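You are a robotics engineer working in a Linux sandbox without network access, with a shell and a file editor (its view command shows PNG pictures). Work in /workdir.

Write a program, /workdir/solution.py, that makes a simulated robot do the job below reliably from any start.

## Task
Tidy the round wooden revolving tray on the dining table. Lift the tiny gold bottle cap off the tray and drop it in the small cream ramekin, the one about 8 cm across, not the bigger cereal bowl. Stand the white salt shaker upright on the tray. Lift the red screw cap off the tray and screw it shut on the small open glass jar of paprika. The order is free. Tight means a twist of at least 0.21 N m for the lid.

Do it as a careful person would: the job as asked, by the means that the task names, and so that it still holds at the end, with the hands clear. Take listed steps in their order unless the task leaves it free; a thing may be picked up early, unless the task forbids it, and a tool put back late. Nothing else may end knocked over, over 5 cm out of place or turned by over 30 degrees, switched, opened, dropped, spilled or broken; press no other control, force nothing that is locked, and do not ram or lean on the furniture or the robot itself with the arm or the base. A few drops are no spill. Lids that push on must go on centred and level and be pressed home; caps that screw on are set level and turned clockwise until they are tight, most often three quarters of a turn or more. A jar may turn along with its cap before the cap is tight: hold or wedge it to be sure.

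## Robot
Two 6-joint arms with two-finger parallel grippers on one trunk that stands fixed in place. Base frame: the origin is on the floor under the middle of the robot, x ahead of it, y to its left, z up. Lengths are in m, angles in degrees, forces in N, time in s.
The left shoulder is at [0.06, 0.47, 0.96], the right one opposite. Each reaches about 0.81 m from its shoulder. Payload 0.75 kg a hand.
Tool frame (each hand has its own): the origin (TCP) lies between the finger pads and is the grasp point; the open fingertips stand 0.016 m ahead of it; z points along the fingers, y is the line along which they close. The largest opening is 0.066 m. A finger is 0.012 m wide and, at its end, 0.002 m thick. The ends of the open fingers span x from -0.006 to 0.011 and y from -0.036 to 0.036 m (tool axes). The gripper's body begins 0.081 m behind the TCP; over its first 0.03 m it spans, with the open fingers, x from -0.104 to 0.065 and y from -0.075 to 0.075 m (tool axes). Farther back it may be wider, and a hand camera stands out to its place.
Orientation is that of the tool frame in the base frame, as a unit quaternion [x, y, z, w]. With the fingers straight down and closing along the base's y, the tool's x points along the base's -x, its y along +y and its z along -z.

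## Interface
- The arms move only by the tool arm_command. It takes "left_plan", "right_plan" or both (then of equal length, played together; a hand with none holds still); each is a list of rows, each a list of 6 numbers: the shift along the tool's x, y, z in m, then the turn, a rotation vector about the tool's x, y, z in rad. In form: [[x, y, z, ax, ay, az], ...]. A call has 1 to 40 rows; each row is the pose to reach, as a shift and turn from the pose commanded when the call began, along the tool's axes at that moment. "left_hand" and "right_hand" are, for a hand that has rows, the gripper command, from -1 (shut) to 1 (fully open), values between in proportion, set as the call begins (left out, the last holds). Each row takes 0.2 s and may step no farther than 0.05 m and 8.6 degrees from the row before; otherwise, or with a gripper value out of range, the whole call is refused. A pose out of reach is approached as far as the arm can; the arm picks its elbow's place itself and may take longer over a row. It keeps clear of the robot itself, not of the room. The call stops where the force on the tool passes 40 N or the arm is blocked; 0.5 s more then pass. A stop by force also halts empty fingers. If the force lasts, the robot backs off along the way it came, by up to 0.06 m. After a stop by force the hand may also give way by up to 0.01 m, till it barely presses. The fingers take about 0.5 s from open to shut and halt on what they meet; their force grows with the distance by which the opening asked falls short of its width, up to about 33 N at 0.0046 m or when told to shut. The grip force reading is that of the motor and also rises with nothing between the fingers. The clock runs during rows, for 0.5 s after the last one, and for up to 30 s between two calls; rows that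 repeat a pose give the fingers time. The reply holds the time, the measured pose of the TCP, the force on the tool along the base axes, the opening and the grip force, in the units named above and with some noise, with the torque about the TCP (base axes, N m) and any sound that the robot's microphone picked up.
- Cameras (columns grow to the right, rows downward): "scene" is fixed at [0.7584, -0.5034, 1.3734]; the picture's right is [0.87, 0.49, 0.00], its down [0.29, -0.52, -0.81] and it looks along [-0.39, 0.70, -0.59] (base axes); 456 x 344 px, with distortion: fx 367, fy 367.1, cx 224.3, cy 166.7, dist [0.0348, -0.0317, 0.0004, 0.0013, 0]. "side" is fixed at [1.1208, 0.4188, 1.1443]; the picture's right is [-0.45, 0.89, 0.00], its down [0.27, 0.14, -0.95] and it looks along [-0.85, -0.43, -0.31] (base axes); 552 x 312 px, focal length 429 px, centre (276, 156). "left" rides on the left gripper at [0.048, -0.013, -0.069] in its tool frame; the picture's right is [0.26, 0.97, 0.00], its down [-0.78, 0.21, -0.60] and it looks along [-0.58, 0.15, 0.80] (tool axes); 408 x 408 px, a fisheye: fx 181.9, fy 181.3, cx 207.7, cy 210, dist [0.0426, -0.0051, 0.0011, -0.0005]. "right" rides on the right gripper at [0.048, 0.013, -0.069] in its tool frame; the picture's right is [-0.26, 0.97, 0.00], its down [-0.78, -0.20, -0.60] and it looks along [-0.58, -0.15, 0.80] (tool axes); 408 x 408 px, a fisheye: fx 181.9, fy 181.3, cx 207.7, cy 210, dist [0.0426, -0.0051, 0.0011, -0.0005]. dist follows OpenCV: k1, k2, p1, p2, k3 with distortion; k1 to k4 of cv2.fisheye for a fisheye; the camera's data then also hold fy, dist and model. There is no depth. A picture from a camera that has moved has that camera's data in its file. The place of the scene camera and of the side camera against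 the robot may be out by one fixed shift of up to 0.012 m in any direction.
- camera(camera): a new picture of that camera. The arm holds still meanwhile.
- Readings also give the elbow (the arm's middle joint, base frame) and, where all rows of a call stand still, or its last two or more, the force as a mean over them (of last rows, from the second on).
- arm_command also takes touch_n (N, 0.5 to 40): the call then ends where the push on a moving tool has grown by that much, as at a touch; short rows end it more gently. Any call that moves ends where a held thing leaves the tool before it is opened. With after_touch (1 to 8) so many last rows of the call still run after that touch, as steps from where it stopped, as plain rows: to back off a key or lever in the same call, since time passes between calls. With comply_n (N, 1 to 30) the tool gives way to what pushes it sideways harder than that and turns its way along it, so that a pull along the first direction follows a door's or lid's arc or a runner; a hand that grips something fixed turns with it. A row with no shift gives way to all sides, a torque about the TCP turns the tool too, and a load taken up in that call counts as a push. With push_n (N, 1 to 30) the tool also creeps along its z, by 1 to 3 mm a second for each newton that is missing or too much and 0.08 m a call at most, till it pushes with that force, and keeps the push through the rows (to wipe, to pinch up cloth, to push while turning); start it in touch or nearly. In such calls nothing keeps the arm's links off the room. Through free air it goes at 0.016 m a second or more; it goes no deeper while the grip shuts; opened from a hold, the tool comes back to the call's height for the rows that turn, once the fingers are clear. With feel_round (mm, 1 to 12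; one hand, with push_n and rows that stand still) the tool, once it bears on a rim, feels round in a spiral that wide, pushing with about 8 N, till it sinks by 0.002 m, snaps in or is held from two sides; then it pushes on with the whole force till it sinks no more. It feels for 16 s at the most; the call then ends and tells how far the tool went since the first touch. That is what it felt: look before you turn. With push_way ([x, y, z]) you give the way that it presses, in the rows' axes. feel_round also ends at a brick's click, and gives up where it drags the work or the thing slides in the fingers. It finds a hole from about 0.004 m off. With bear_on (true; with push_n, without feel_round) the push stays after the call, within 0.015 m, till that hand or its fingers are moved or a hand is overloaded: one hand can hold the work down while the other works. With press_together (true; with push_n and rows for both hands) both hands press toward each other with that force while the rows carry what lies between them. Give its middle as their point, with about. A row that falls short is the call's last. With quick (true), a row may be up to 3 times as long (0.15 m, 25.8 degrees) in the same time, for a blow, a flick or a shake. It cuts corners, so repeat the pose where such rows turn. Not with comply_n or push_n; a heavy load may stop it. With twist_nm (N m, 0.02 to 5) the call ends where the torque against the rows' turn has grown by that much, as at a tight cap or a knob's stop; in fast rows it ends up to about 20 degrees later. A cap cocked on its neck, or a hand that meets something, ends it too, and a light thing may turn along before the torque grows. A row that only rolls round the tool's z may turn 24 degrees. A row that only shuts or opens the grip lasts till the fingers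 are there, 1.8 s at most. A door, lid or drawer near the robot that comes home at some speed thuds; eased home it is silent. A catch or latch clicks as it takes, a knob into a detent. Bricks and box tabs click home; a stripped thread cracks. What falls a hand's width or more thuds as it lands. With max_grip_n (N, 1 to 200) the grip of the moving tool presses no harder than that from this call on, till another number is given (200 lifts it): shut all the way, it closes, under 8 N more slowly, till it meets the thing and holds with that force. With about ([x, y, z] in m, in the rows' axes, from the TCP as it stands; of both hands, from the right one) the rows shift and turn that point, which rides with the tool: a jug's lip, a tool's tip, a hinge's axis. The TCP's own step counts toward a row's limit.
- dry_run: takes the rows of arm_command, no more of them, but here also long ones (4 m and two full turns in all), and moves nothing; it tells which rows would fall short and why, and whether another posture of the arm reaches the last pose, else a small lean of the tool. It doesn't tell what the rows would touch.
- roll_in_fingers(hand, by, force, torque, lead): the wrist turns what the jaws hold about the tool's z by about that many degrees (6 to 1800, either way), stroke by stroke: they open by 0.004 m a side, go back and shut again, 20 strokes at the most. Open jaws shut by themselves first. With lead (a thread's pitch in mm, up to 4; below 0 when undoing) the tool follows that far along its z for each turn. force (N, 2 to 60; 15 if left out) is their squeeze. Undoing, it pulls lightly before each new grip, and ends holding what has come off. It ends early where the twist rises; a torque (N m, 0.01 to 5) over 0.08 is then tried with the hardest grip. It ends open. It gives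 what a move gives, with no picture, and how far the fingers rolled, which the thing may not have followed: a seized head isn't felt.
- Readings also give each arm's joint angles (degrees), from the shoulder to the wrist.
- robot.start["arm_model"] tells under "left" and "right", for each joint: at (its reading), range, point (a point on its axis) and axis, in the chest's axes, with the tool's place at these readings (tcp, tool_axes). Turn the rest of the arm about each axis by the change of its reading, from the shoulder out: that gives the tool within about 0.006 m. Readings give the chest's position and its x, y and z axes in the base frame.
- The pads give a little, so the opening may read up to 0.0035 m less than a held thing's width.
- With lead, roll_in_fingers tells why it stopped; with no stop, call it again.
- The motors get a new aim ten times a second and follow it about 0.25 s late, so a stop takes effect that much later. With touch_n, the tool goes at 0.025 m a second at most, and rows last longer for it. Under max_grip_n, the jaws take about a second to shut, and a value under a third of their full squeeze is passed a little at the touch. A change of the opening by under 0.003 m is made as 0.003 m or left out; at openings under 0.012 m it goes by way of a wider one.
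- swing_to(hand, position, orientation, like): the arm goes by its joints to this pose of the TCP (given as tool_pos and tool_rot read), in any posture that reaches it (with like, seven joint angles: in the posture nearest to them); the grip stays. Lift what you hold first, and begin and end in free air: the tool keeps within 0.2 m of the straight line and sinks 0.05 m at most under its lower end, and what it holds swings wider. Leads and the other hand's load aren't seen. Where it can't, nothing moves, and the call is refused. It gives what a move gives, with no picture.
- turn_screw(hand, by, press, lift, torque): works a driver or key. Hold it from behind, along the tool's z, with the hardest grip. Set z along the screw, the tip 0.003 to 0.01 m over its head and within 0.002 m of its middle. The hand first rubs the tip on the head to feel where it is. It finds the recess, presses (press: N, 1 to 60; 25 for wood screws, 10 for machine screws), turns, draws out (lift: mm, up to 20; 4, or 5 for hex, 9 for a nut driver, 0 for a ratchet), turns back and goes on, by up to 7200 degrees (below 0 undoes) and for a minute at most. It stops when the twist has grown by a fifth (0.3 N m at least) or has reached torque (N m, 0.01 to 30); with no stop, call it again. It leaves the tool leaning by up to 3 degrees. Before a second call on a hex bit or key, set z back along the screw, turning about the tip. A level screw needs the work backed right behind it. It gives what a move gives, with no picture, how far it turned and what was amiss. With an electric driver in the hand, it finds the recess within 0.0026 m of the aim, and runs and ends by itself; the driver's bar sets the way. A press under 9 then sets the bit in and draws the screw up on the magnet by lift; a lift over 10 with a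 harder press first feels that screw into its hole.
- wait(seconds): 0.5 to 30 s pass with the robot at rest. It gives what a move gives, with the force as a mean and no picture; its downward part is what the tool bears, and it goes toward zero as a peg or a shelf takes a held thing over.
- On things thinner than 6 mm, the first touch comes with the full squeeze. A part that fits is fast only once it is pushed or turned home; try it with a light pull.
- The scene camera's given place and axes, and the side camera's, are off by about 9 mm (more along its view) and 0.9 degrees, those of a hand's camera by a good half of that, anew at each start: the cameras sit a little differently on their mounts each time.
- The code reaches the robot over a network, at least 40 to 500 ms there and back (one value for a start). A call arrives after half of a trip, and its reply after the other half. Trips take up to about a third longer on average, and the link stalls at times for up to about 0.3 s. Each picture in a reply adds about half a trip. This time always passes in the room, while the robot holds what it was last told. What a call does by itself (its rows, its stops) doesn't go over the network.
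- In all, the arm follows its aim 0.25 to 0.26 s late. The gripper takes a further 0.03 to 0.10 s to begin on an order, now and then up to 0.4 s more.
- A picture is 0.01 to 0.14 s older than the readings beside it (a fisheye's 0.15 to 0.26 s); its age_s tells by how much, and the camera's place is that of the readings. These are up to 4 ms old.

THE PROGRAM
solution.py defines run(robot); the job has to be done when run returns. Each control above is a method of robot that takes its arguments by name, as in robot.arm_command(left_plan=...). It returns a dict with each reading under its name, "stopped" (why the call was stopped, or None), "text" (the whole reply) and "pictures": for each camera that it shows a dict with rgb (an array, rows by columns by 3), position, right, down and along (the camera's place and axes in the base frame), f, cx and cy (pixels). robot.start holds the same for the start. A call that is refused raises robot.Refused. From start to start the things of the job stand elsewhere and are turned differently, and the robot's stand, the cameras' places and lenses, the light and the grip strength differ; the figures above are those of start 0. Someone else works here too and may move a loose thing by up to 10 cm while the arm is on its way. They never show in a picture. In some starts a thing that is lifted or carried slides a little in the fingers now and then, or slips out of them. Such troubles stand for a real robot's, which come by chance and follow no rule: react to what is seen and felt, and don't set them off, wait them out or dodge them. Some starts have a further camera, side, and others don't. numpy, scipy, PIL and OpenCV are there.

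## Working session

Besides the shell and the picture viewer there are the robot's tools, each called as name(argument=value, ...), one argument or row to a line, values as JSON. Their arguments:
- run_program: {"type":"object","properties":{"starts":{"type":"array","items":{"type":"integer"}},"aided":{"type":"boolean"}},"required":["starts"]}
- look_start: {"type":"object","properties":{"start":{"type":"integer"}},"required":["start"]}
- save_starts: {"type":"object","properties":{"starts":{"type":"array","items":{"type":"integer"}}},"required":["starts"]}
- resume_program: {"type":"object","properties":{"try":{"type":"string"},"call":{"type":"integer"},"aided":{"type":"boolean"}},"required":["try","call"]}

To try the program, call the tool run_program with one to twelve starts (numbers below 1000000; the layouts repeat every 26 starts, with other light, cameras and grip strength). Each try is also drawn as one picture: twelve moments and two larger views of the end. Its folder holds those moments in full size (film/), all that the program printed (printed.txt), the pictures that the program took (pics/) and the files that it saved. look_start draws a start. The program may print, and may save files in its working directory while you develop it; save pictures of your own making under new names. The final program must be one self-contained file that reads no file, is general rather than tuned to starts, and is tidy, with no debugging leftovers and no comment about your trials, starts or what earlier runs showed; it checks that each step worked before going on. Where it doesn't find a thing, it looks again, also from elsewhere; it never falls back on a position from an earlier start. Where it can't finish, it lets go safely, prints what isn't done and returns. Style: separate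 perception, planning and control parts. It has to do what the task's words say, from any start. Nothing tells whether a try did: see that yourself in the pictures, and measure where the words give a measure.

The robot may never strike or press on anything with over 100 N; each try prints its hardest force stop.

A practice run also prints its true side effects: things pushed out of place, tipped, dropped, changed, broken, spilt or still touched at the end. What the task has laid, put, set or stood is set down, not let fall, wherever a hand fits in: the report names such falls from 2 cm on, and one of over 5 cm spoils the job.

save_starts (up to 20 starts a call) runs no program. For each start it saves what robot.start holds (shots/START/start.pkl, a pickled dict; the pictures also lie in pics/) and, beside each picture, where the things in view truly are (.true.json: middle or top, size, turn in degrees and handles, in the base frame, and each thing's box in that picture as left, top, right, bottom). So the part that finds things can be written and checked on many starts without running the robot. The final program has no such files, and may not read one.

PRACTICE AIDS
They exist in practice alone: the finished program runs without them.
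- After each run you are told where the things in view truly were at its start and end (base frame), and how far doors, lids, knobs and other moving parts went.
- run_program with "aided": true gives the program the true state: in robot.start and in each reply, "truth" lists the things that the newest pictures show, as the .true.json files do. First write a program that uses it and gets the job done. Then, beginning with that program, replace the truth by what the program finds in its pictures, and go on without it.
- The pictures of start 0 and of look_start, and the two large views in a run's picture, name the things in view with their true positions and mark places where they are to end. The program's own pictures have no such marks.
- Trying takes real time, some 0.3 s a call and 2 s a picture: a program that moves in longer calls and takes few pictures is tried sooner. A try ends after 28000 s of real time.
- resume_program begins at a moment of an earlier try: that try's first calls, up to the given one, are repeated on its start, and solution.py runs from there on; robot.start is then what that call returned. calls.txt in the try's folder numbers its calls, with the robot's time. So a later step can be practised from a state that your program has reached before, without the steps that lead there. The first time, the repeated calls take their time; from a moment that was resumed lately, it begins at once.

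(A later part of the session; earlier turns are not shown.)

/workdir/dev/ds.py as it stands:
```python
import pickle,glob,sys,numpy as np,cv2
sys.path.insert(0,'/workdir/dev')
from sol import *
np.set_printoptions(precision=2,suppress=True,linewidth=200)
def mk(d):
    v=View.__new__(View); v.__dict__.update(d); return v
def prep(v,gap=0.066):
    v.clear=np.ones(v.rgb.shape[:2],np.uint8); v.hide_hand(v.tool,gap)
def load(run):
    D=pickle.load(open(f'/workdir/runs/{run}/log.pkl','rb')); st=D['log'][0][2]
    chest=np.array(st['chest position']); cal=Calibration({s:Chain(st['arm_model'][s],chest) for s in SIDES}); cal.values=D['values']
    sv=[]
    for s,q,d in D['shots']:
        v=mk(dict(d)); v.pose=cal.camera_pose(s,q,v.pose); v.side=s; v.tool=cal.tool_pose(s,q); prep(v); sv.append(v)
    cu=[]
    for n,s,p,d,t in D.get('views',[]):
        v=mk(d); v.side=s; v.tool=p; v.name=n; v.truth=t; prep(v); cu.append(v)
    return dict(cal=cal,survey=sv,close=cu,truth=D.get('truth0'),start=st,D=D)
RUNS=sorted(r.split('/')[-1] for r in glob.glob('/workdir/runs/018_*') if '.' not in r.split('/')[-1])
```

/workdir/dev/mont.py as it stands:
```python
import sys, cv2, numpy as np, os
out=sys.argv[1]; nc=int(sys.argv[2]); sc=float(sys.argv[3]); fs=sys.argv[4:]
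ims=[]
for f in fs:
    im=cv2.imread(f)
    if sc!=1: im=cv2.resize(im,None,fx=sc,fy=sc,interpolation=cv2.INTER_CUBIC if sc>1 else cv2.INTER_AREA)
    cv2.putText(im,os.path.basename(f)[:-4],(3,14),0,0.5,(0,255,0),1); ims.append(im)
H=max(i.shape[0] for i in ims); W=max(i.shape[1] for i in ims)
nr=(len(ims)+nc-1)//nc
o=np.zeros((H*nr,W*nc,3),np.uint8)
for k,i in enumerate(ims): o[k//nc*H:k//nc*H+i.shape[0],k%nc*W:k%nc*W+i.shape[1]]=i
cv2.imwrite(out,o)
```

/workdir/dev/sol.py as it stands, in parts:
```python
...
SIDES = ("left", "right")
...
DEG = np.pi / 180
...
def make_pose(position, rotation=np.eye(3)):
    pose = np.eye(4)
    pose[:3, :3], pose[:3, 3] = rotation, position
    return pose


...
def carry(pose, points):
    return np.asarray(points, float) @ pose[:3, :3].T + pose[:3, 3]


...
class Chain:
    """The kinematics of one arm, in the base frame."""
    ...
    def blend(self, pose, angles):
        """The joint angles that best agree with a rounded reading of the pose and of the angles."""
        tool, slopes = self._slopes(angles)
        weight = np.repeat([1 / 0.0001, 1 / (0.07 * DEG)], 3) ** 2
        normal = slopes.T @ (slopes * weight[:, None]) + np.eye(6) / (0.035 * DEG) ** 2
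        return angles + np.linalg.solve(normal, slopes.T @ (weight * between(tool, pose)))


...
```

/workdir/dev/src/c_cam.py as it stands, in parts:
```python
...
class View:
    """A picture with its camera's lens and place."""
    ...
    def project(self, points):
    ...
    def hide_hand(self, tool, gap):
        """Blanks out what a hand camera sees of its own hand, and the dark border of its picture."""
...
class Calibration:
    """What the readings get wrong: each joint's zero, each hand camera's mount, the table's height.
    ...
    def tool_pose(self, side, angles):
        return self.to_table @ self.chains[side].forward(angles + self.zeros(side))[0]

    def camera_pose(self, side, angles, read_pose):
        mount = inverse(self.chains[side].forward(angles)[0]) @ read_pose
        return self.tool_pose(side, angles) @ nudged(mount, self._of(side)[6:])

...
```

```bash
cd /workdir; python3 - <<'E'
import sys; sys.path.insert(0,'/workdir/dev')
from ds import *
for run in ['006_start22','007_start6','007_start7','008_start8']+['%03d_start8'%i for i in range(9,18)]:
    try: D=pickle.load(open(f'runs/{run}/log.pkl','rb'))
    except Exception as e: print(run,e); continue
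    gap={}; out=[]
    for i,(n,kw,r) in enumerate(D['log']):
        for s in SIDES:
            if s+'_finger_gap' in r: gap[s]=r[s+'_finger_gap']
        for s in r.get('pictures',{}):
            if s in gap and gap[s]<0.05: out.append((i,s,gap[s]))
    print(run,out)
E
```

```text
006_start22 [Errno 2] No such file or directory: 'runs/006_start22/log.pkl'
007_start6 []
007_start7 []
008_start8 [(47, 'left', 0.038), (49, 'left', 0.0379), (55, 'left', 0.0379), (59, 'left', 0.0379)]
009_start8 [Errno 2] No such file or directory: 'runs/009_start8/log.pkl'
010_start8 [Errno 2] No such file or directory: 'runs/010_start8/log.pkl'
011_start8 [Errno 2] No such file or directory: 'runs/011_start8/log.pkl'
012_start8 [Errno 2] No such file or directory: 'runs/012_start8/log.pkl'
013_start8 [Errno 2] No such file or directory: 'runs/013_start8/log.pkl'
014_start8 [Errno 2] No such file or directory: 'runs/014_start8/log.pkl'
015_start8 [Errno 2] No such file or directory: 'runs/015_start8/log.pkl'
016_start8 [Errno 2] No such file or directory: 'runs/016_start8/log.pkl'
017_start8 [Errno 2] No such file or directory: 'runs/017_start8/log.pkl'
```

```bash
cd /workdir; cat >> dev/ds.py <<'E'
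def logged_views(run,cal=None):
    """every hand picture of a run, with corrected pose, tool pose, gap and truth"""
    D=pickle.load(open(f'/workdir/runs/{run}/log.pkl','rb')); st=dict(D['log'][0][2]); chest=np.array(st['chest position'])
    cal=Calibration({s:Chain(st['arm_model'][s],chest) for s in SIDES}); cal.values=D['values']; out=[]; T={}
    for i,(n,kw,r) in enumerate(D['log']):
        st.update(r)
        for t in r.get('truth') or []: T[t['name']]=t
        if n=='camera' and kw['camera'] in SIDES:
            s=kw['camera']; ch=cal.chains[s]; q=ch.blend(make_pose(st[s+'_tool_pos'],Rotation.from_quat(st[s+'_tool_rot']).as_matrix()),np.array(st[s+'_joint angles'])[ch.index]*DEG)
            v=View(r['pictures'][s]); v.pose=cal.camera_pose(s,q,v.pose); v.tool=cal.tool_pose(s,q); v.gap=st[s+'_finger_gap']; v.hide_hand(v.tool,v.gap); v.call=i; v.side=s; v.truth=dict(T); out.append(v)
    return out
E
python3 - <<'E'
import sys; sys.path.insert(0,'/workdir/dev')
from ds import *
V=[v for v in logged_views('008_start8') if v.gap<0.05]
out=[]
for v in V:
    im=v.rgb[...,::-1].copy(); im=cv2.resize(im[40:320,70:350],None,fx=2.5,fy=2.5,interpolation=cv2.INTER_CUBIC)
    e=cv2.Canny(cv2.resize(v.clear[40:320,70:350]*255,None,fx=2.5,fy=2.5),50,100)>0; im[e]=(255,0,0)
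    t=np.linspace(0,2*np.pi,60)
    for z in (0.0165,-0.0015):
        uv=(v.project(carry(v.tool,np.c_[.0195*np.cos(t),.0195*np.sin(t),t*0+z]))-(70,40)+0.5)*2.5-0.5
        for p in uv: cv2.circle(im,tuple(np.round(p).astype(int).tolist()),1,(0,255,0),-1)
    out.append(im)
cv2.imwrite('/tmp/ih.png',np.vstack([np.hstack(out[:2]),np.hstack(out[2:])]))
E
```

```text
(no output)
```

View /tmp/ih.png

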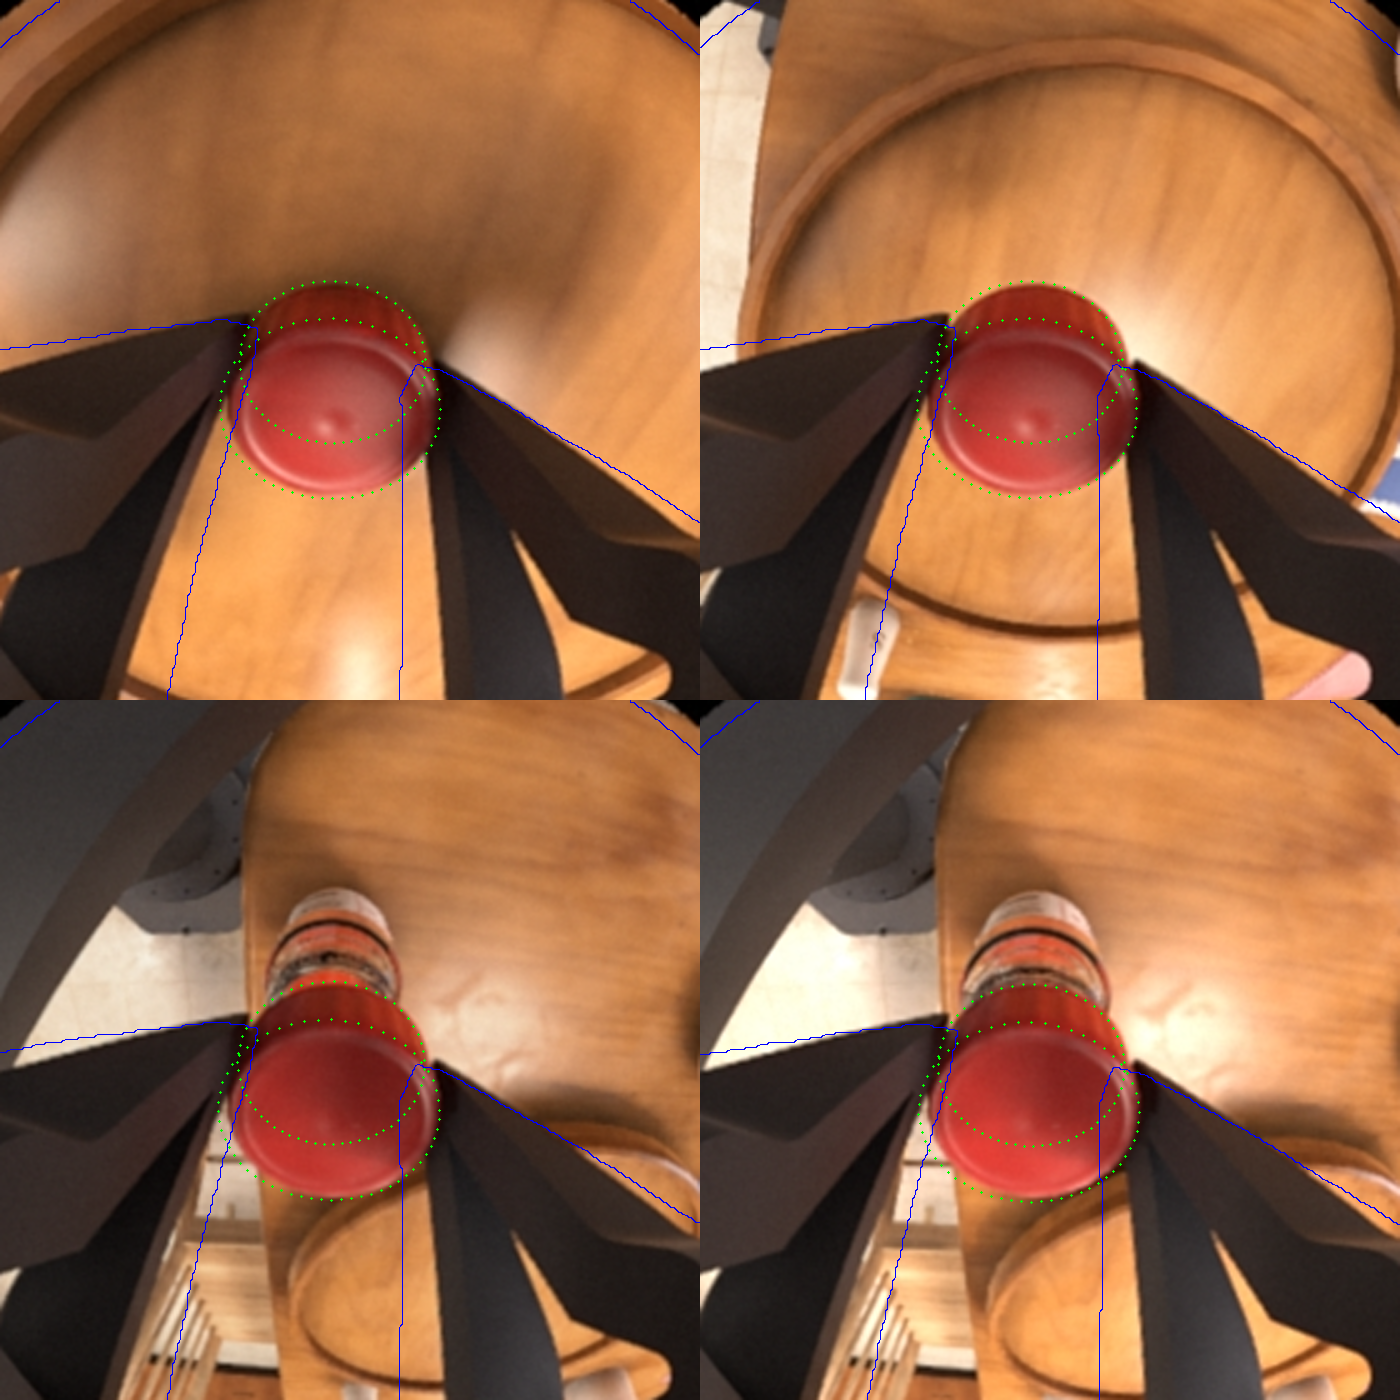

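```bash
cd /workdir; python3 - <<'E'
import pickle,numpy as np
np.set_printoptions(precision=4,suppress=True,linewidth=200)
D=pickle.load(open('runs/008_start8/log.pkl','rb'))
for i,(n,kw,r) in enumerate(D['log']):
    if i>=40 and n!='camera' and i<75:
        k={a:(b if 'plan' not in a else (len(b),np.array(b[-1]))) for a,b in kw.items()}
        print(i,n,k,r['left_tool_pos'],r['left_force'],r['stopped'])
        if r['stopped']: print('     ',[l for l in r['text'].split('\n') if not l.startswith(('left_','right_','time','chest'))], [x for x in r if not x.startswith(('left_','right_'))])
E
grep -h -o "\[call [0-9]*\].*" runs/0{09,10,11,12,13,14,15,16,17}*/printed.txt | sed 's/\[call [0-9]*\]//; s/[0-9.]\+/N/g' | sort | uniq -c | sort -rn | head -20; cat runs/017_start8/printed.txt | cut -c1-420 | head -50
```

```text
40 arm_command {'left_plan': (1, array([ 0.0001,  0.0002,  0.016 , -0.0001, -0.    , -0.0003]))} [0.4567, 0.1099, 0.8005] [-1.7, 1.6, 4.5] None
41 arm_command {'left_plan': (1, array([ 0.0006, -0.0009,  0.0033,  0.0013,  0.0024, -0.0012]))} [0.4572, 0.1095, 0.7984] [2.8, -1.3, 4.9] None
42 arm_command {'left_plan': (1, array([ 0.0011, -0.0009,  0.0016,  0.0024,  0.0054, -0.0013]))} [0.4562, 0.1093, 0.7958] [3.1, -1.6, 4.5] None
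43 arm_command {'left_plan': (1, array([ 0.0006, -0.0003, -0.0005,  0.0015,  0.0074, -0.0029]))} [0.4529, 0.1108, 0.7934] [-15.4, 14.1, 3.3] None
44 arm_command {'left_plan': (1, array([-0.0022,  0.0005, -0.0024, -0.0018, -0.01  ,  0.004 ]))} [0.4537, 0.1102, 0.7933] [-5.0, 4.1, 3.8] None
46 arm_command {'left_plan': (2, array([0., 0., 0., 0., 0., 0.])), 'left_hand': -1.0} [0.4537, 0.1103, 0.7934] [-13.4, 12.1, 2.0] None
48 arm_command {'left_plan': (3, array([ 0.0002, -0.0018, -0.11  ,  0.0008,  0.    ,  0.0026]))} [0.4505, 0.1116, 0.8804] [1.2, -0.4, -8.4] None
50 arm_command {'left_plan': (7, array([ 0.191 , -0.0846,  0.0174,  0.0011,  0.0023,  0.2416]))} [0.2558, 0.1755, 0.8787] [9.5, -12.7, -4.3] None
51 arm_command {'left_plan': (1, array([-0.0013, -0.0007, -0.0087, -0.0006, -0.019 ,  0.0043]))} [0.2553, 0.1744, 0.8855] [5.2, -7.1, -6.9] None
52 arm_command {'left_plan': (1, array([-0.0008,  0.0002, -0.0033,  0.0018, -0.0076, -0.0007]))} [0.2553, 0.1744, 0.8887] [4.7, -6.0, -7.4] None
53 arm_command {'left_plan': (1, array([-0.0007,  0.0003, -0.0008,  0.0013, -0.0019, -0.0008]))} [0.2548, 0.1739, 0.8902] [5.6, -8.9, -3.9] None
54 arm_command {'left_plan': (1, array([-0.0005,  0.0008,  0.0004, -0.0015, -0.0004, -0.0007]))} [0.2556, 0.1739, 0.8903] [3.3, -6.1, -4.7] None
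56 arm_command {'left_plan': (1, array([ 0.0002, -0.0011,  0.015 , -0.0002,  0.    , -0.0004]))} [0.2581, 0.1696, 0.8882] [1.3, -0.9, 5.8] None
57 arm_command {'left_plan': (1, array([ 0.0039, -0.0003,  0.0106,  0.0005,  0.0274, -0.0034]))} [0.2562, 0.1714, 0.8776] [1.9, -1.4, 5.8] None
58 arm_command {'left_plan': (1, array([ 0.0015,  0.    ,  0.0023,  0.    ,  0.0132, -0.0013]))} [0.2554, 0.1729, 0.8748] [-2.0, 2.8, 3.3] None
      6  stopped in row N (left hand): the force on the tool changed by as much as was asked; the commanded pose now lies on the row's line, as far along as the tool got []
      1  stopped in row N (left hand): the force on the tool passed its limit at N N (the readings are from after the stop); the commanded pose is now the measured one []
  0 start 60.5 tcp [256.94 177.35 124.93] ax [-0.03  0.03] q6 0 F [-2.5, 3.4, 3.5] T [-0.2, -0.26, 0.0] gap 0.0379 33.0 
          lid [0.257, 0.174, 0.867] y31 t0 spice jar [0.256, 0.174, 0.8] y153 t0 ['taken']
t 62.0 want [ 0.  0. 30.] err [-0.02 -0.75  1.18] e [-0.01  0.08  0.16 -0.12 -0.12] way [ 0. -1. -1. -0.  1.] sag [ 0.   -1.14 -0.05] lag [0.12 1.03 0.35]
t 63.4 want [ 0.02  0.75 -9.18] err [-0.06 -0.05  0.04] e [ 0.01  0.27 -0.36 -0.05  0.55] way [-0.35  1.    1.   -1.   -1.  ] sag [ 0.   -1.01 -0.25] lag [0.12 1.16 0.24]
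t 64.6 want [ 0.06  0.05 -6.04] err [ 0.19 -0.67 -0.52] e [-0.02 -0.18  0.13 -0.04  0.01] way [-0.04  1.    1.   -1.   -1.  ] sag [ 0.   -1.09 -0.2 ] lag [0.12 1.12 0.26]
t 65.8 want [-0.19  0.67 -3.48] err [ 0.77 -0.84  0.3 ] e [ 0.03 -0.13  0.26 -0.   -0.09] way [-0.5  1.   1.  -1.  -1. ] sag [ 0.   -1.15 -0.12] lag [0.12 1.1  0.29]
t 67.1 want [-0.77  0.84 -4.3 ] err [-0.04  0.44 -0.11] e [ 0.04  0.01 -0.04 -0.02 -0.04] way [ 0.22  1.    1.   -1.   -1.  ] sag [ 0.   -1.14 -0.13] lag [0.12 1.1  0.28]
t 68.5 want [ 1.04  0.56 22.11] err [0.1  1.13 0.54] e [ 0.01  0.14 -0.08  0.21 -0.16] way [-1. -1. -1. -1.  1.] sag [ 0.01 -1.07 -0.16] lag [0.12 1.06 0.3 ]
t 69.7 want [-0.1  -1.13 -8.54] err [ 0.31  0.3  -0.72] e [ 0.08 -0.2   0.11 -0.03 -0.15] way [-0.68  1.    1.    1.   -1.  ] sag [ 0.01 -1.17 -0.12] lag [0.12 1.02 0.31]
t 71.0 want [-0.31 -0.3  -5.28] err [-0.18 -1.24  0.93] e [-0.17 -0.01  0.23  0.06 -0.14] way [ 1.    1.    1.    0.37 -1.  ] sag [-0.09 -1.17 -0.05] lag [0.11 1.02 0.33]
t 72.2 want [ 0.18  1.24 -4.93] err [-0.75 -0.61  0.71] e [-0.18  0.12 -0.    0.04 -0.02] way [-1.  1.  1.  1. -1.] sag [-0.16 -1.12 -0.05] lag [0.12 1.03 0.33]
t 73.5 want [ 0.75  0.61 -4.71] err [-0.16  0.33  0.07] e [-0.02  0.09 -0.11  0.06  0.07] way [-1.  1.  1.  1. -1.] sag [-0.16 -1.07 -0.08] lag [0.12 1.04 0.32]
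t 74.7 want [-1.84 -0.33  9.93] err [ 0.45  0.26 -0.55] e [ 0.18 -0.04 -0.07 -0.21  0.15] way [ 1. -1. -1.  1.  1.] sag [-0.11 -1.09 -0.11] lag [0.14 1.05 0.34]
t 75.9 want [-0.45 -0.26 -3.45] err [ 0.02  0.49 -0.77] e [-0.08 -0.1  -0.04  0.26 -0.01] way [ 1.  1.  1. -1. -1.] sag [-0.13 -1.14 -0.12] lag [0.13 1.03 0.33]
t 77.2 want [-0.02 -0.49 -3.23] err [-0.22 -0.43  0.29] e [-0.06  0.13 -0.12 -0.02  0.23] way [-0.93  1.    1.    1.   -1.  ] sag [-0.13 -1.08 -0.16] lag [0.13 1.04 0.33]
t 78.4 want [ 0.22  0.43 -4.29] err [ 0.26 -0.26  0.05] e [ 0.02 -0.03  0.05 -0.03  0.02] way [-1.    1.    1.    0.39 -1.  ] sag [-0.12 -1.09 -0.14] lag [0.13 1.04 0.33]
t 79.7 want [-0.26  0.26 -2.05] err [0.05 0.18 0.28] e [ 0.04  0.12 -0.11 -0.03  0.12] way [-0.4   1.    1.   -0.28 -1.  ] sag [-0.12 -1.03 -0.18] lag [0.13 1.05 0.33]
t 80.9 want [-0.05 -0.18 -2.28] err [ 0.19  0.14 -0.57] e [ 0.05 -0.08 -0.02 -0.02  0.08] way [ 0.59  1.    1.   -1.   -1.  ] sag [-0.12 -1.07 -0.18] lag [0.13 1.05 0.32]
creep [-0.22  0.41 -0.57]
creep [-0.45  0.29 -0.54]
t 88.8 want [244.54 -79.2   -5.26] err [-0.32  2.08 -3.72] e [ 0.11 -0.17 -0.39  0.09  0.07] way [-1.    1.   -1.   -0.96  1.  ] sag [-0.12 -1.15 -0.24] lag [0.13 1.03 0.34]
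t 90.1 want [ 0.32 -2.08 -4.28] err [-0.24  1.24 -3.11] e [ 0.05 -0.39  0.16  0.1  -0.27] way [ 1.  1.  1.  1. -1.] sag [-0.1  -1.45 -0.14] lag [0.13 0.99 0.35]
t 91.3 want [ 0.24 -1.24 -2.89] err [ 0.07  0.65 -0.89] e [ 0.02 -0.16  0.15  0.1  -0.19] way [ 1. -1.  1.  1. -1.] sag [-0.09 -1.54 -0.08] lag [0.13 1.06 0.36]
t 92.5 want [-0.07 -0.65 -3.11] err [-0.25  0.59 -1.54] e [ 0.    0.03 -0.36  0.08  0.25] way [ 1.   -0.72  1.    1.   -1.  ] sag [-0.09 -1.54 -0.21] lag [0.13 1.06 0.35]
t 93.8 want [ 0.25 -0.59 -2.46] err [-1.14  0.09 -2.38] e [-0.02 -0.22 -0.03 -0.13 -0.1 ] way [ 1.  1.  1.  1. -1.] sag [-0.09 -1.65 -0.22] lag [0.13 1.01 0.35]
t 95.2 want [ 2.14  0.91 24.38] err [ 1.2   2.47 -5.05] e [ 0.24 -0.37 -0.25  0.07  0.28] way [-1. -1. -1. -1.  1.] sag [-0.03 -1.83 -0.32] lag [0.11 1.09 0.4 ]
t 96.4 want [-1.2  -2.47 -2.95] err [ 1.26  0.37 -0.1 ] e [ 0.08 -0.09  0.16  0.09  0.07] way [ 1.   -1.    1.    0.85 -1.  ] sag [-0.01 -1.87 -0.27] lag [0.11 1.1  0.42]
t 97.7 want [-1.26 -0.37 -5.9 ] err [-0.64 -0.28 -0.55] e [ 0.05  0.09 -0.28 -0.32  0.19] way [ 1.  1.  1.  1. -1.] sag [-0.   -1.83 -0.35] lag [0.12 1.12 0.4 ]
t 98.9 want [ 0.64  0.28 -3.45] err [ 0.29 -0.3   2.22] e [-0.03  0.11  0.22  0.06 -0.2 ] way [ 1.  1.  1. -1. -1.] sag [-0.01 -1.78 -0.28] lag [0.11 1.13 0.41]
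t 100.2 want [-0.29  0.3  -6.22] err [ 0.22 -0.45  2.09] e [-0.05 -0.08  0.56  0.07 -0.49] way [ 0.36  1.    1.    0.53 -1.  ] sag [-0.01 -1.82 -0.1 ] lag [0.11 1.13 0.43]
t 101.4 want [-2.22  0.45  7.91] err [-1.49  0.88 -5.39] e [-0.06 -0.63  0.17  0.08 -0.35] way [ 1. -1.  1.  1.  1.] sag [-0.02 -2.12 -0.05] lag [0.11 1.27 0.44]
t 102.6 want [ 1.49 -0.88  1.39] err [-0.98  0.35  0.1 ] e [-0.04  0.13 -0.23  0.   -0.08] way [-0.4 -1.   1.   1.  -1. ] sag [-0.02 -2.06 -0.13] lag [0.11 1.26 0.43]
t 103.9 want [ 0.98 -0.35 -4.1 ] err [ 0.42 -0.96  3.25] e [-0.04  0.34 -0.02 -0.03  0.11] way [-1.  1.  1.  1. -1.] sag [-0.04 -1.9  -0.13] lag [0.12 1.32 0.43]
t 105.1 want [-0.42  0.96 -7.25] err [ 1.01 -0.45  0.7 ] e [ 0.03  0.02  0.09 -0.01  0.18] way [-1.    1.    1.    0.28 -1.  ] sag [-0.03 -1.89 -0.11] lag [0.12 1.33 0.43]
t 106.3 want [-1.01  0.45 -2.7 ] err [-0.34  0.62 -0.18] e [ 0.03  0.11 -0.25 -0.02  0.06] way [-0.2   1.    1.    0.15 -1.  ] sag [-0.03 -1.84 -0.19] lag [0.12 1.34 0.43]
t 107.5 want [ 0.34 -0.62 -1.82] err [0.38 0.08 0.42] e [ 0.03  0.02  0.05  0.02 -0.  ] way [ 0.61  1.   -0.9  -0.33 -1.  ] sag [-0.03 -1.83 -0.19] lag [0.12 1.34 0.43]
creep [ 0.31 -0.31 -0.02]
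creep [ 0.4 -0.3  0. ]
```

```bash
cd /workdir; for r in 013 014 015 016; do echo == $r; ls runs/${r}_start8 runs/${r}_start8/pics | tr '\n' ' '; echo; done; grep -v "lid \[" runs/016_start8/printed.txt | cut -c1-200 | head -30; grep -h "reach\|clear\|itself" runs/01[1-6]_start8/printed.txt | cut -c1-400 | head
```

```text
== 013
runs/013_start8: calls.txt film film.png pics printed.txt solution.py  runs/013_start8/pics: 070_left.json 070_left.png 
== 014
runs/014_start8: calls.txt film film.png pics printed.txt solution.py  runs/014_start8/pics: 070_left.json 070_left.png 
== 015
runs/015_start8: calls.txt film film.png pics printed.txt solution.py  runs/015_start8/pics: 070_left.json 070_left.png 
== 016
runs/016_start8: calls.txt film film.png pics printed.txt solution.py  runs/016_start8/pics: 070_left.json 070_left.png 
  0 start 60.5 tcp [256.94 177.35 124.93] ax [-0.03  0.03] q6 0 F [-2.5, 3.4, 3.5] T [-0.2, -0.26, 0.0] gap 0.0379 33.0 
t 62.5 want [ 0.  0. 30.] err [-0.13 -1.06  1.16] [-0.27 -0.22  0.17]   sag [ 0.   -1.07 -0.18  0.    0.04  0.  ] lag [0.12 1.01 0.35 0.15 0.18 0.18]
t 64.1 want [ 0.13  1.06 -1.16] err [-0.35  0.15  1.15] [-0.01 -0.1   0.09]   sag [-0.08 -0.96 -0.18  0.   -0.04 -0.21] lag [0.12 1.11 0.35 0.15 0.18 0.18]
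t 65.8 want [  0.35  -0.15 -11.15] err [ 0.1   0.74 -1.83] [ 0.37  0.16 -0.08]   sag [-0.06 -1.15 -0.17  0.09 -0.09 -0.17] lag [0.12 1.07 0.36 0.15 0.2  0.18]
t 67.4 want [-0.1  -0.74  1.83] err [ 0.15 -0.43  0.37] [-0.23  0.07  0.22]   sag [-0.06 -1.12 -0.17 -0.05 -0.05 -0.18] lag [0.12 1.05 0.36 0.15 0.19 0.18]
t 69.0 want [ 1.85  0.43 -0.37] err [-0.13  1.2   0.28] [0.14 0.01 0.2 ]   sag [-0.03 -1.04 -0.23 -0.01 -0.1  -0.25] lag [0.12 1.08 0.39 0.13 0.17 0.2 ]
t 70.8 want [ 0.13 -1.2  -0.28] err [-0.09 -0.03  0.48] [ 0.06 -0.03 -0.2 ]   sag [-0.05 -1.02 -0.2   0.01 -0.15 -0.21] lag [0.11 1.08 0.38 0.14 0.19 0.19]
t 72.4 want [ 0.09  2.03 -0.48] err [ 0.54 -1.11 -0.12] [-0.05 -0.03 -0.05]   sag [-0.06 -1.13 -0.1   0.01 -0.15 -0.2 ] lag [0.11 1.12 0.44 0.14 0.18 0.19]
t 74.0 want [-0.54  1.11  0.12] err [-0.4   0.71  0.41] [-0.09  0.05  0.09]   sag [-0.06 -1.   -0.18  0.01 -0.15 -0.2 ] lag [0.11 1.1  0.41 0.14 0.18 0.19]
t 75.7 want [-1.6  -0.71 -2.41] err [-0.39  0.41 -1.73] [ 0.14  0.13 -0.08]   sag [-0.06 -1.12 -0.23 -0.   -0.09 -0.16] lag [0.11 1.06 0.41 0.14 0.18 0.2 ]
t 77.3 want [ 0.39 -0.41  1.73] err [ 0.87 -1.    1.74] [-0.29 -0.29  0.04]   sag [-0.06 -1.   -0.17 -0.   -0.06 -0.2 ] lag [0.11 1.03 0.38 0.14 0.19 0.2 ]
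t 78.9 want [-0.87  0.   -1.74] err [-0.71 -1.16 -0.79] [ 0.06  0.16 -0.07]   sag [-0.12 -1.16 -0.09 -0.05 -0.08 -0.2 ] lag [0.1  0.99 0.37 0.13 0.19 0.2 ]
t 80.5 want [-0.29  1.16  0.79] err [-0.53  0.14  0.03] [-0.2   0.01  0.25]   sag [-0.12 -1.06 -0.19 -0.11  0.   -0.27] lag [0.1  0.96 0.34 0.15 0.17 0.19]
t 82.2 want [ 0.53 -0.14 -4.03] err [-0.06  1.37  0.32] [ 0.2  -0.02  0.04]   sag [-0.12 -0.98 -0.24 -0.05 -0.06 -0.3 ] lag [0.1  0.98 0.33 0.14 0.18 0.2 ]
t 83.8 want [ 0.06 -1.37 -4.32] err [ 0.25 -0.    0.42] [ 0.03 -0.07 -0.29]   sag [-0.12 -0.96 -0.22 -0.02 -0.09 -0.22] lag [0.1  0.99 0.33 0.15 0.18 0.18]
t 85.7 want [-0.25  0.   29.58] err [-0.22  0.76 -1.33] [-0.01  0.11  0.11]   sag [-0.12 -0.97 -0.31 -0.05 -0.02 -0.21] lag [0.1  0.99 0.36 0.14 0.19 0.18]
t 87.3 want [ 0.22 -0.76 -8.67] err [ 0.4   0.75 -0.02] [ 0.13 -0.11 -0.  ]   sag [-0.11 -0.95 -0.34  0.02 -0.03 -0.21] lag [0.11 1.   0.35 0.13 0.19 0.18]
t 88.9 want [-0.4  -0.75 -3.98] err [ 0.58 -0.14  0.01] [-0.07 -0.13 -0.15]   sag [-0.11 -0.94 -0.34  0.06  0.02 -0.15] lag [0.11 1.   0.35 0.14 0.19 0.17]
t 90.6 want [-0.58  0.14 -4.01] err [-0.03 -0.25  0.02] [0.08 0.18 0.07]   sag [-0.11 -1.03 -0.26  0.01 -0.06 -0.14] lag [0.11 0.99 0.36 0.13 0.19 0.18]
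t 92.2 want [ 0.03  0.25 -4.02] err [ 0.58 -0.31  0.68] [-0.18  0.11 -0.05]   sag [-0.11 -1.01 -0.2  -0.07 -0.08 -0.14] lag [0.11 0.99 0.36 0.15 0.2  0.18]
creep [ 0.09 -0.01  0.16]
t 99.9 want [243.39 -78.03 -23.77] err [ 1.02  1.89 -5.37] [0.22 0.41 0.22]   sag [-0.09 -1.32 -0.18 -0.08 -0.08 -0.13] lag [0.1  0.95 0.36 0.15 0.2  0.18]
t 101.5 want [-1.02 -1.89  5.37] err [-0.06  2.31 -8.12] [0.58 0.38 0.06]   sag [-0.02 -1.72 -0.54  0.04 -0.08 -0.13] lag [0.11 1.1  0.31 0.14 0.2  0.18]
t 103.1 want [ 0.06 -2.31 -1.88] err [ 1.31 -0.21 -0.08] [-0.13 -0.12  0.05]   sag [ 0.01 -1.84 -0.36  0.03 -0.07 -0.13] lag [0.11 1.12 0.33 0.14 0.19 0.18]
t 104.8 want [-1.31  0.21  0.08] err [-0.05  0.32 -2.97] [ 0.13  0.03 -0.05]   sag [ 0.01 -1.95 -0.47  0.03 -0.07 -0.13] lag [0.11 1.13 0.32 0.14 0.19 0.18]
t 106.4 want [ 2.05 -0.32  2.97] err [ 1.24 -1.14  3.71] [-0.33 -0.5   0.06]   sag [-0.   -1.8  -0.38  0.06 -0.01 -0.2 ] lag [0.11 1.23 0.27 0.14 0.21 0.18]
t 108.2 want [-1.24  1.14 -3.71] err [1.37 0.01 5.39] [-0.1  -0.24  0.03]   sag [-0.   -1.73 -0.08  0.09 -0.16 -0.19] lag [0.11 1.25 0.37 0.14 0.18 0.18]
t 109.9 want [-1.37  1.99 -5.39] err [-0.73 -0.42 -4.49] [0.15 0.16 0.06]   sag [-0.03 -1.94 -0.16  0.1  -0.05 -0.25] lag [0.12 1.33 0.35 0.14 0.15 0.19]
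t 111.7 want [0.73 0.42 4.49] err [ 0.    0.14 -1.32] [-0.06 -0.05  0.07]   sag [-0.02 -1.89 -0.34  0.1   0.09 -0.27] lag [0.12 1.32 0.42 0.14 0.18 0.19]
t 113.5 want [-2.   -0.14 -0.68] err [-0.22  1.12  0.84] [-0.02 -0.01  0.01]   sag [ 0.   -1.65 -0.58  0.1   0.17 -0.24] lag [0.13 1.3  0.36 0.14 0.16 0.2 ]
```

```bash
cd /workdir; grep -l "holder\|right" runs/01[1-5]_start8/solution.py; cat runs/011_start8/solution.py; grep -v "lid \[" runs/011_start8/printed.txt | cut -c1-330 | head -60; ls runs/011_start8/film runs/011_start8/pics; cat runs/010_start8/solution.py
```

```text
runs/011_start8/solution.py
import sys; sys.path.insert(0,'/workdir/dev')
from exp import *
def run(robot):
    robot,rig,D=resumed(robot,'008_start8'); a=rig.arms['left']; b=rig.arms['right']; show('start',a)
    def cmd(rows,**kw):
        r=robot.arm_command(left_plan=rows,**kw); rig.readings.update(r); return r
    roll=lambda deg,n: [[0,0,0,0,0,deg*DEG*(k+1)/n] for k in range(n)]
    P=a.pose.copy(); 
    a.follow([raised(P,0.08)]); show('lift',a)
    M=np.array([0.45,0.10,0.027+0.04+0.102])
    Q=hand_pose(a,M,0,-60*DEG)
    # roll back with the jar
    q=a.pose; a.follow([q@make_pose(np.zeros(3),turn(-k*8*DEG*UP)) for k in range(1,24)]); show('rolled',a)
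    go(a,Q); a.settle(Q); show('meet',a)
    G=hand_pose(b,M-[0,0,0.062],80*DEG)
    pre=G@make_pose(-0.07*UP)
    go(b,raised(pre,0.08)); b.follow([pre]); b.settle(pre); b.look(); rig.picture('side');rig.picture('scene')
    b.follow([G]); b.settle(G); show('round',b); b.look()
    b.grip(0); show('held',b); show('held',a); rig.picture('side'); a.look()
    for k in range(24):
        r=cmd(roll(5,1)); show('turn',a); print('          R',r['right_force'],r['right_torque'])
    a.look(); rig.picture('side')
    print(robot.truth['lid'])
  0 start 72.7 tcp [257.89 175.73 102.25] ax [ 0.38 -0.43] q6 -159 F [2.0, -0.5, 13.3] T [0.16, 0.19, 0.12] gap 0.0379 33.0 
  1 lift 73.7 tcp [254.38 180.38 160.97] ax [-1.38  2.22] q6 -159 F [1.4, -0.7, -10.1] T [-0.18, -0.17, -0.02] gap 0.0379 32.7 
  3 rolled 79.6 tcp [252.55 182.   154.91] ax [-1.89  3.03] q6 24 F [-2.6, 3.5, 1.4] T [0.0, -0.04, -0.02] gap 0.0379 33.0 
  8 meet 85.2 tcp [450.69 101.34 161.88] ax [-0.38  0.79] q6 60 F [6.5, -4.9, -4.1] T [-0.3, -0.16, -0.07] gap 0.0379 33.1 
 20 round 97.5 tcp [451.73  97.4  101.74] ax [32.38 46.14] q6 -3 F [7.2, 7.3, -0.5] T [-0.41, 0.22, 0.09] gap 0.066 0.0 
 22 held 99.4 tcp [450.44  97.92 101.43] ax [32.08 46.37] q6 -2 F [6.0, 8.0, 0.1] T [-0.43, 0.39, -0.03] gap 0.0411 33.5 
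 22 held 99.4 tcp [450.51 100.42 165.46] ax [-0.11  0.48] q6 60 F [6.1, -5.6, -4.0] T [0.02, -0.1, 0.01] gap 0.0379 33.2 
 25 turn 100.6 tcp [450.41 100.42 165.66] ax [-0.12  0.48] q6 57 F [0.4, -1.0, -5.6] T [-0.18, -0.33, 0.3] gap 0.0379 32.8 
          R [4.8, 7.7, 0.5] [-0.51, 0.29, -0.17]
 26 turn 101.5 tcp [450.51 100.52 165.76] ax [-0.13  0.49] q6 52 F [3.9, -4.5, -5.2] T [-0.05, -0.24, 0.38] gap 0.0379 32.9 
          R [5.6, 7.7, 0.4] [-0.52, 0.28, -0.25]
 27 turn 102.3 tcp [450.51 100.52 165.76] ax [-0.15  0.49] q6 47 F [3.9, -6.1, -4.1] T [-0.02, -0.2, 0.43] gap 0.0379 33.1 
          R [4.6, 7.1, 0.0] [-0.47, 0.23, -0.33]
 28 turn 103.1 tcp [450.41 100.52 165.86] ax [-0.16  0.49] q6 42 F [3.6, -4.8, -5.4] T [0.03, -0.16, 0.45] gap 0.0379 32.9 
          R [4.6, 6.5, -0.1] [-0.44, 0.28, -0.38]
 29 turn 104.0 tcp [450.41 100.52 165.96] ax [-0.18  0.38] q6 38 F [3.2, -4.3, -4.0] T [-0.09, -0.21, 0.6] gap 0.0379 33.2 
          R [3.7, 6.9, 0.1] [-0.38, 0.12, -0.41]
 30 turn 104.8 tcp [450.8  100.92 165.96] ax [-0.2   0.39] q6 33 F [4.0, -4.9, -4.3] T [-0.24, -0.02, 0.67] gap 0.0379 33.8 
          R [4.0, 6.3, -0.7] [-0.1, -0.14, -0.51]
 31 turn 105.6 tcp [450.21 100.32 165.95] ax [-0.25  0.17] q6 28 F [1.9, -3.1, -4.9] T [-0.17, -0.19, 0.67] gap 0.0379 33.0 
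          R [3.8, 6.2, 0.6] [0.06, -0.19, -0.56]
 32 turn 106.5 tcp [448.73  98.61 166.25] ax [-0.26  0.3 ] q6 23 F [2.8, -3.5, -4.8] T [-0.15, -0.01, 0.42] gap 0.0379 33.2 
          R [3.6, 6.8, -0.5] [0.08, 0.02, -0.45]
 33 turn 107.3 tcp [447.55  97.3  166.25] ax [-0.28  0.31] q6 17 F [1.6, -5.8, -4.8] T [-0.03, -0.01, 0.45] gap 0.0379 33.3 
          R [3.0, 7.3, 0.3] [0.09, 0.01, -0.5]
 34 turn 108.1 tcp [446.76  96.4  166.55] ax [-0.36  0.09] q6 13 F [2.3, -6.1, -4.2] T [-0.03, 0.02, 0.75] gap 0.0379 32.9 
          R [3.2, 7.5, -0.1] [-0.03, -0.13, -0.63]
 35 turn 109.5 tcp [445.67  95.19 166.74] ax [-0.57 -0.07] q6 8 F [2.2, -6.8, -4.3] T [-0.19, 0.04, 0.6] gap 0.0379 32.7 
          R [-1.4, 1.9, -0.3] [0.26, -0.27, -0.56]
 36 turn 110.3 tcp [444.58  94.38 166.93] ax [-0.65 -0.15] q6 3 F [5.0, -9.0, -2.1] T [-0.11, 0.35, 0.53] gap 0.038 32.5 
          R [-0.5, 1.5, 0.5] [0.28, -0.23, -0.53]
 37 turn 111.1 tcp [444.08  93.48 166.93] ax [-0.73 -0.24] q6 -1 F [3.6, -10.7, -2.6] T [0.06, 0.29, 0.9] gap 0.038 33.0 
          R [-0.1, 1.8, 0.2] [0.2, -0.36, -0.81]
 38 turn 111.9 tcp [444.38  93.68 167.03] ax [-0.67 -0.26] q6 -6 F [4.9, -11.0, -2.5] T [-0.12, 0.28, 0.83] gap 0.0381 33.0 
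          R [0.5, 1.7, -0.2] [0.16, -0.31, -0.69]
 39 turn 112.8 tcp [444.08  93.38 167.12] ax [-0.68 -0.38] q6 -12 F [2.1, -7.7, -3.8] T [-0.15, 0.24, 0.65] gap 0.0378 32.5 
          R [-0.3, 1.5, -0.8] [0.12, -0.17, -0.59]
 40 turn 113.6 tcp [444.48  93.68 167.23] ax [-0.57 -0.31] q6 -17 F [3.6, -10.4, -2.6] T [0.05, 0.19, 0.69] gap 0.0374 31.5 
          R [4.3, 6.2, -0.2] [-0.17, -0.03, -0.63]
 41 turn 114.4 tcp [443.59  92.88 167.12] ax [-0.75 -0.47] q6 -22 F [3.9, -9.8, -2.6] T [0.02, 0.26, 0.6] gap 0.0373 31.1 
          R [3.9, 7.2, -0.1] [-0.12, -0.02, -0.57]
 42 turn 115.3 tcp [442.4   91.67 167.21] ax [-0.94 -0.62] q6 -28 F [2.5, -10.1, -3.6] T [-0.07, 0.27, 0.38] gap 0.0373 30.9 
          R [3.7, 7.1, 0.2] [-0.01, 0.03, -0.46]
 43 turn 116.6 tcp [441.81  90.96 167.61] ax [-0.84 -0.57] q6 -32 F [2.7, -10.8, -2.2] T [-0.25, 0.48, 0.61] gap 0.0373 30.6 
          R [3.8, 8.5, -1.6] [-0.09, -0.01, -0.62]
 44 turn 117.4 tcp [442.4   91.67 167.52] ax [-0.73 -0.52] q6 -36 F [6.6, -13.3, -1.0] T [-0.06, 0.5, 0.84] gap 0.0374 30.8 
          R [3.6, 7.2, -1.3] [-0.16, -0.14, -0.67]
 45 turn 118.2 tcp [443.69  92.97 167.51] ax [-0.7  -0.57] q6 -41 F [3.1, -11.1, -3.1] T [-0.13, 0.17, 0.9] gap 0.0374 31.1 
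          R [3.7, 7.1, -1.3] [-0.19, -0.13, -0.72]
 46 turn 119.1 tcp [445.28  94.49 167.33] ax [-0.45 -0.21] q6 -47 F [3.4, -8.6, -1.9] T [-0.27, 0.23, 0.57] gap 0.0367 28.5 
          R [3.4, 7.5, -2.0] [-0.12, 0.03, -0.56]
 47 turn 119.9 tcp [446.17  95.69 167.64] ax [-0.25 -0.12] q6 -52 F [5.9, -9.8, -2.3] T [-0.16, 0.34, 0.56] gap 0.036 26.8 
          R [3.1, 5.8, -1.6] [-0.06, -0.04, -0.57]
 48 turn 120.8 tcp [447.25  96.9  167.64] ax [-0.29 -0.11] q6 -58 F [5.8, -8.0, -3.3] T [-0.16, 0.16, 0.34] gap 0.0357 25.4 
          R [3.5, 5.2, -1.3] [0.01, -0.03, -0.32]
{'name': 'lid', 'centre': [0.444, 0.084, 0.911], 'size': [0.039, 0.039, 0.018], 'yaw': 21.0, 'tilt': 3, 'foot_top_z': [0.9, 0.922]}
runs/011_start8/film:
00_60s.png
01_67s.png
02_73s.png
03_78s.png
04_84s.png
05_90s.png
06_93s.png
07_99s.png
08_105s.png
09_111s.png
10_117s.png
11_121s.png

runs/011_start8/pics:
097_right.json
097_right.png
098_side.json
098_side.png
099_scene.json
099_scene.png
105_right.json
105_right.png
108_side.json
108_side.png
109_left.json
109_left.png
137_left.json
137_left.png
138_side.json
138_side.png
import sys; sys.path.insert(0,'/workdir/dev')
from exp import *
def run(robot):
    robot,rig,D=resumed(robot,'008_start8'); a=rig.arms['left']; show('start',a)
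    def cmd(rows,**kw):
        r=robot.arm_command(left_plan=rows,**kw); rig.readings.update(r); return r
    roll=lambda deg,n: [[0,0,0,0,0,deg*DEG*(k+1)/n] for k in range(n)]
    cmd(roll(-160,8)); show('back',a)
    cmd([[0,0,0.016,0,0,0]]); show('down',a)
    cmd([[0,0,0,0,0,0]]*5,push_n=5); show('push',a)
    for k in range(5):
        cmd(roll(64,4),push_n=8,twist_nm=0.3); show('turn',a)
    a.look()
    cmd([[0,0,0,0,0,0]]*3,left_hand=0.7); show('open',a)
    cmd(roll(-320,16)); show('back',a)
    cmd([[0,0,0,0,0,0]]*3,left_hand=-1); show('shut',a)
    for k in range(10):
        r=cmd(roll(32,4),push_n=25,twist_nm=0.3); show('turn',a)
        if r['stopped']: break
    a.look(); rig.picture('side')
    cmd([[0,0,0,0,0,0]]*3,left_hand=0.7); show('open',a)
    cmd([[0,0,-0.04,0,0,0]]); show('up',a)
    print(robot.truth['lid'])
```

```bash
cd /workdir; python3 dev/mont.py /tmp/m.png 3 1.2 runs/011_start8/pics/{097_right,105_right,108_side,109_left,138_side,099_scene}.png; grep -v "lid \[" runs/010_start8/printed.txt | cut -c1-200
```

```text
  0 start 60.5 tcp [256.93 177.38 124.94] ax [0.04 0.  ] q6 0 F [-2.5, 3.4, 3.5] T [-0.2, -0.26, 0.0] gap 0.0379 33.0 
  1 back 62.8 tcp [256.24 177.58 124.15] ax [-0.14  0.34] q6 160 F [-2.9, 4.6, 1.6] T [-0.27, -0.12, 0.04] gap 0.0379 33.3 
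  2 down 63.6 tcp [256.55 176.81 110.46] ax [0.06 0.03] q6 161 F [1.8, -1.2, 6.0] T [0.19, 0.23, 0.01] gap 0.0379 33.0 
  3 push 65.2 tcp [256.31 176.92 105.36] ax [ 0.14 -0.05] q6 161 F [1.8, -1.9, 18.1] T [0.45, 0.39, -0.02] gap 0.0379 33.2 
  4 turn 66.7 tcp [256.7  175.62 104.84] ax [ 0.01 -0.48] q6 97 F [-2.4, 1.5, 16.3] T [0.49, 0.39, 0.02] gap 0.0379 33.5 
  5 turn 68.1 tcp [256.5  175.42 104.25] ax [ 0.04 -0.41] q6 33 F [1.3, -1.7, 13.6] T [0.45, 0.43, 0.16] gap 0.038 33.2 
  6 turn 69.5 tcp [256.6  175.12 103.44] ax [ 0.24 -0.53] q6 -30 F [0.6, -3.2, 18.1] T [0.46, 0.69, 0.1] gap 0.0379 33.5 
  7 turn 71.2 tcp [256.5  174.92 102.94] ax [ 0.13 -0.52] q6 -95 F [-1.6, 1.5, 15.9] T [0.25, 0.45, 0.13] gap 0.0379 33.5 
  8 turn 72.7 tcp [257.89 175.73 102.25] ax [ 0.38 -0.43] q6 -159 F [1.3, -2.5, 13.6] T [0.14, 0.19, 0.15] gap 0.0379 32.8 
 10 open 74.7 tcp [257.39 175.43 102.35] ax [ 0.35 -0.55] q6 -159 F [0.5, -3.2, 0.0] T [0.17, 0.01, 0.0] gap 0.0559 0.0 
 11 back 78.6 tcp [255.66 177.74  97.38] ax [-0.14  0.16] q6 160 F [-2.2, 2.6, 2.6] T [-0.27, -0.17, 0.01] gap 0.0559 0.1 
 12 shut 80.0 tcp [255.76 177.84  97.29] ax [-0.07  0.25] q6 161 F [3.5, -1.3, 6.8] T [0.19, 0.31, 0.02] gap 0.0373 33.2 
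 13 turn 81.4 tcp [259.84 169.43  95.88] ax [ 1.01 -2.09] q6 129 F [-1.4, 0.5, 30.1] T [0.48, 0.51, 0.14] gap 0.0374 33.1 
   [call 14] stopped in row 4 (left hand): the force on the tool passed its limit at 40 N (the readings are from after the stop); the commanded pose is now the measured one []
 14 turn 83.1 tcp [260.65 167.33  95.26] ax [ 1.51 -2.61] q6 100 F [2.0, -2.4, 1.6] T [0.25, 0.03, -0.1] gap 0.0374 32.9 
 17 open 85.0 tcp [260.24 167.13  95.26] ax [ 1.31 -2.69] q6 100 F [0.7, -2.4, 1.3] T [0.22, 0.08, -0.09] gap 0.0564 0.1 
 18 up 85.8 tcp [257.6  173.77 123.87] ax [ 0.54 -1.63] q6 100 F [0.2, -0.9, -8.5] T [-0.21, -0.1, -0.05] gap 0.0564 0.1 
{'name': 'lid', 'centre': [0.259, 0.163, 0.845], 'size': [0.039, 0.039, 0.018], 'yaw': 172.0, 'tilt': 0, 'foot_top_z': [0.836, 0.854]}
```

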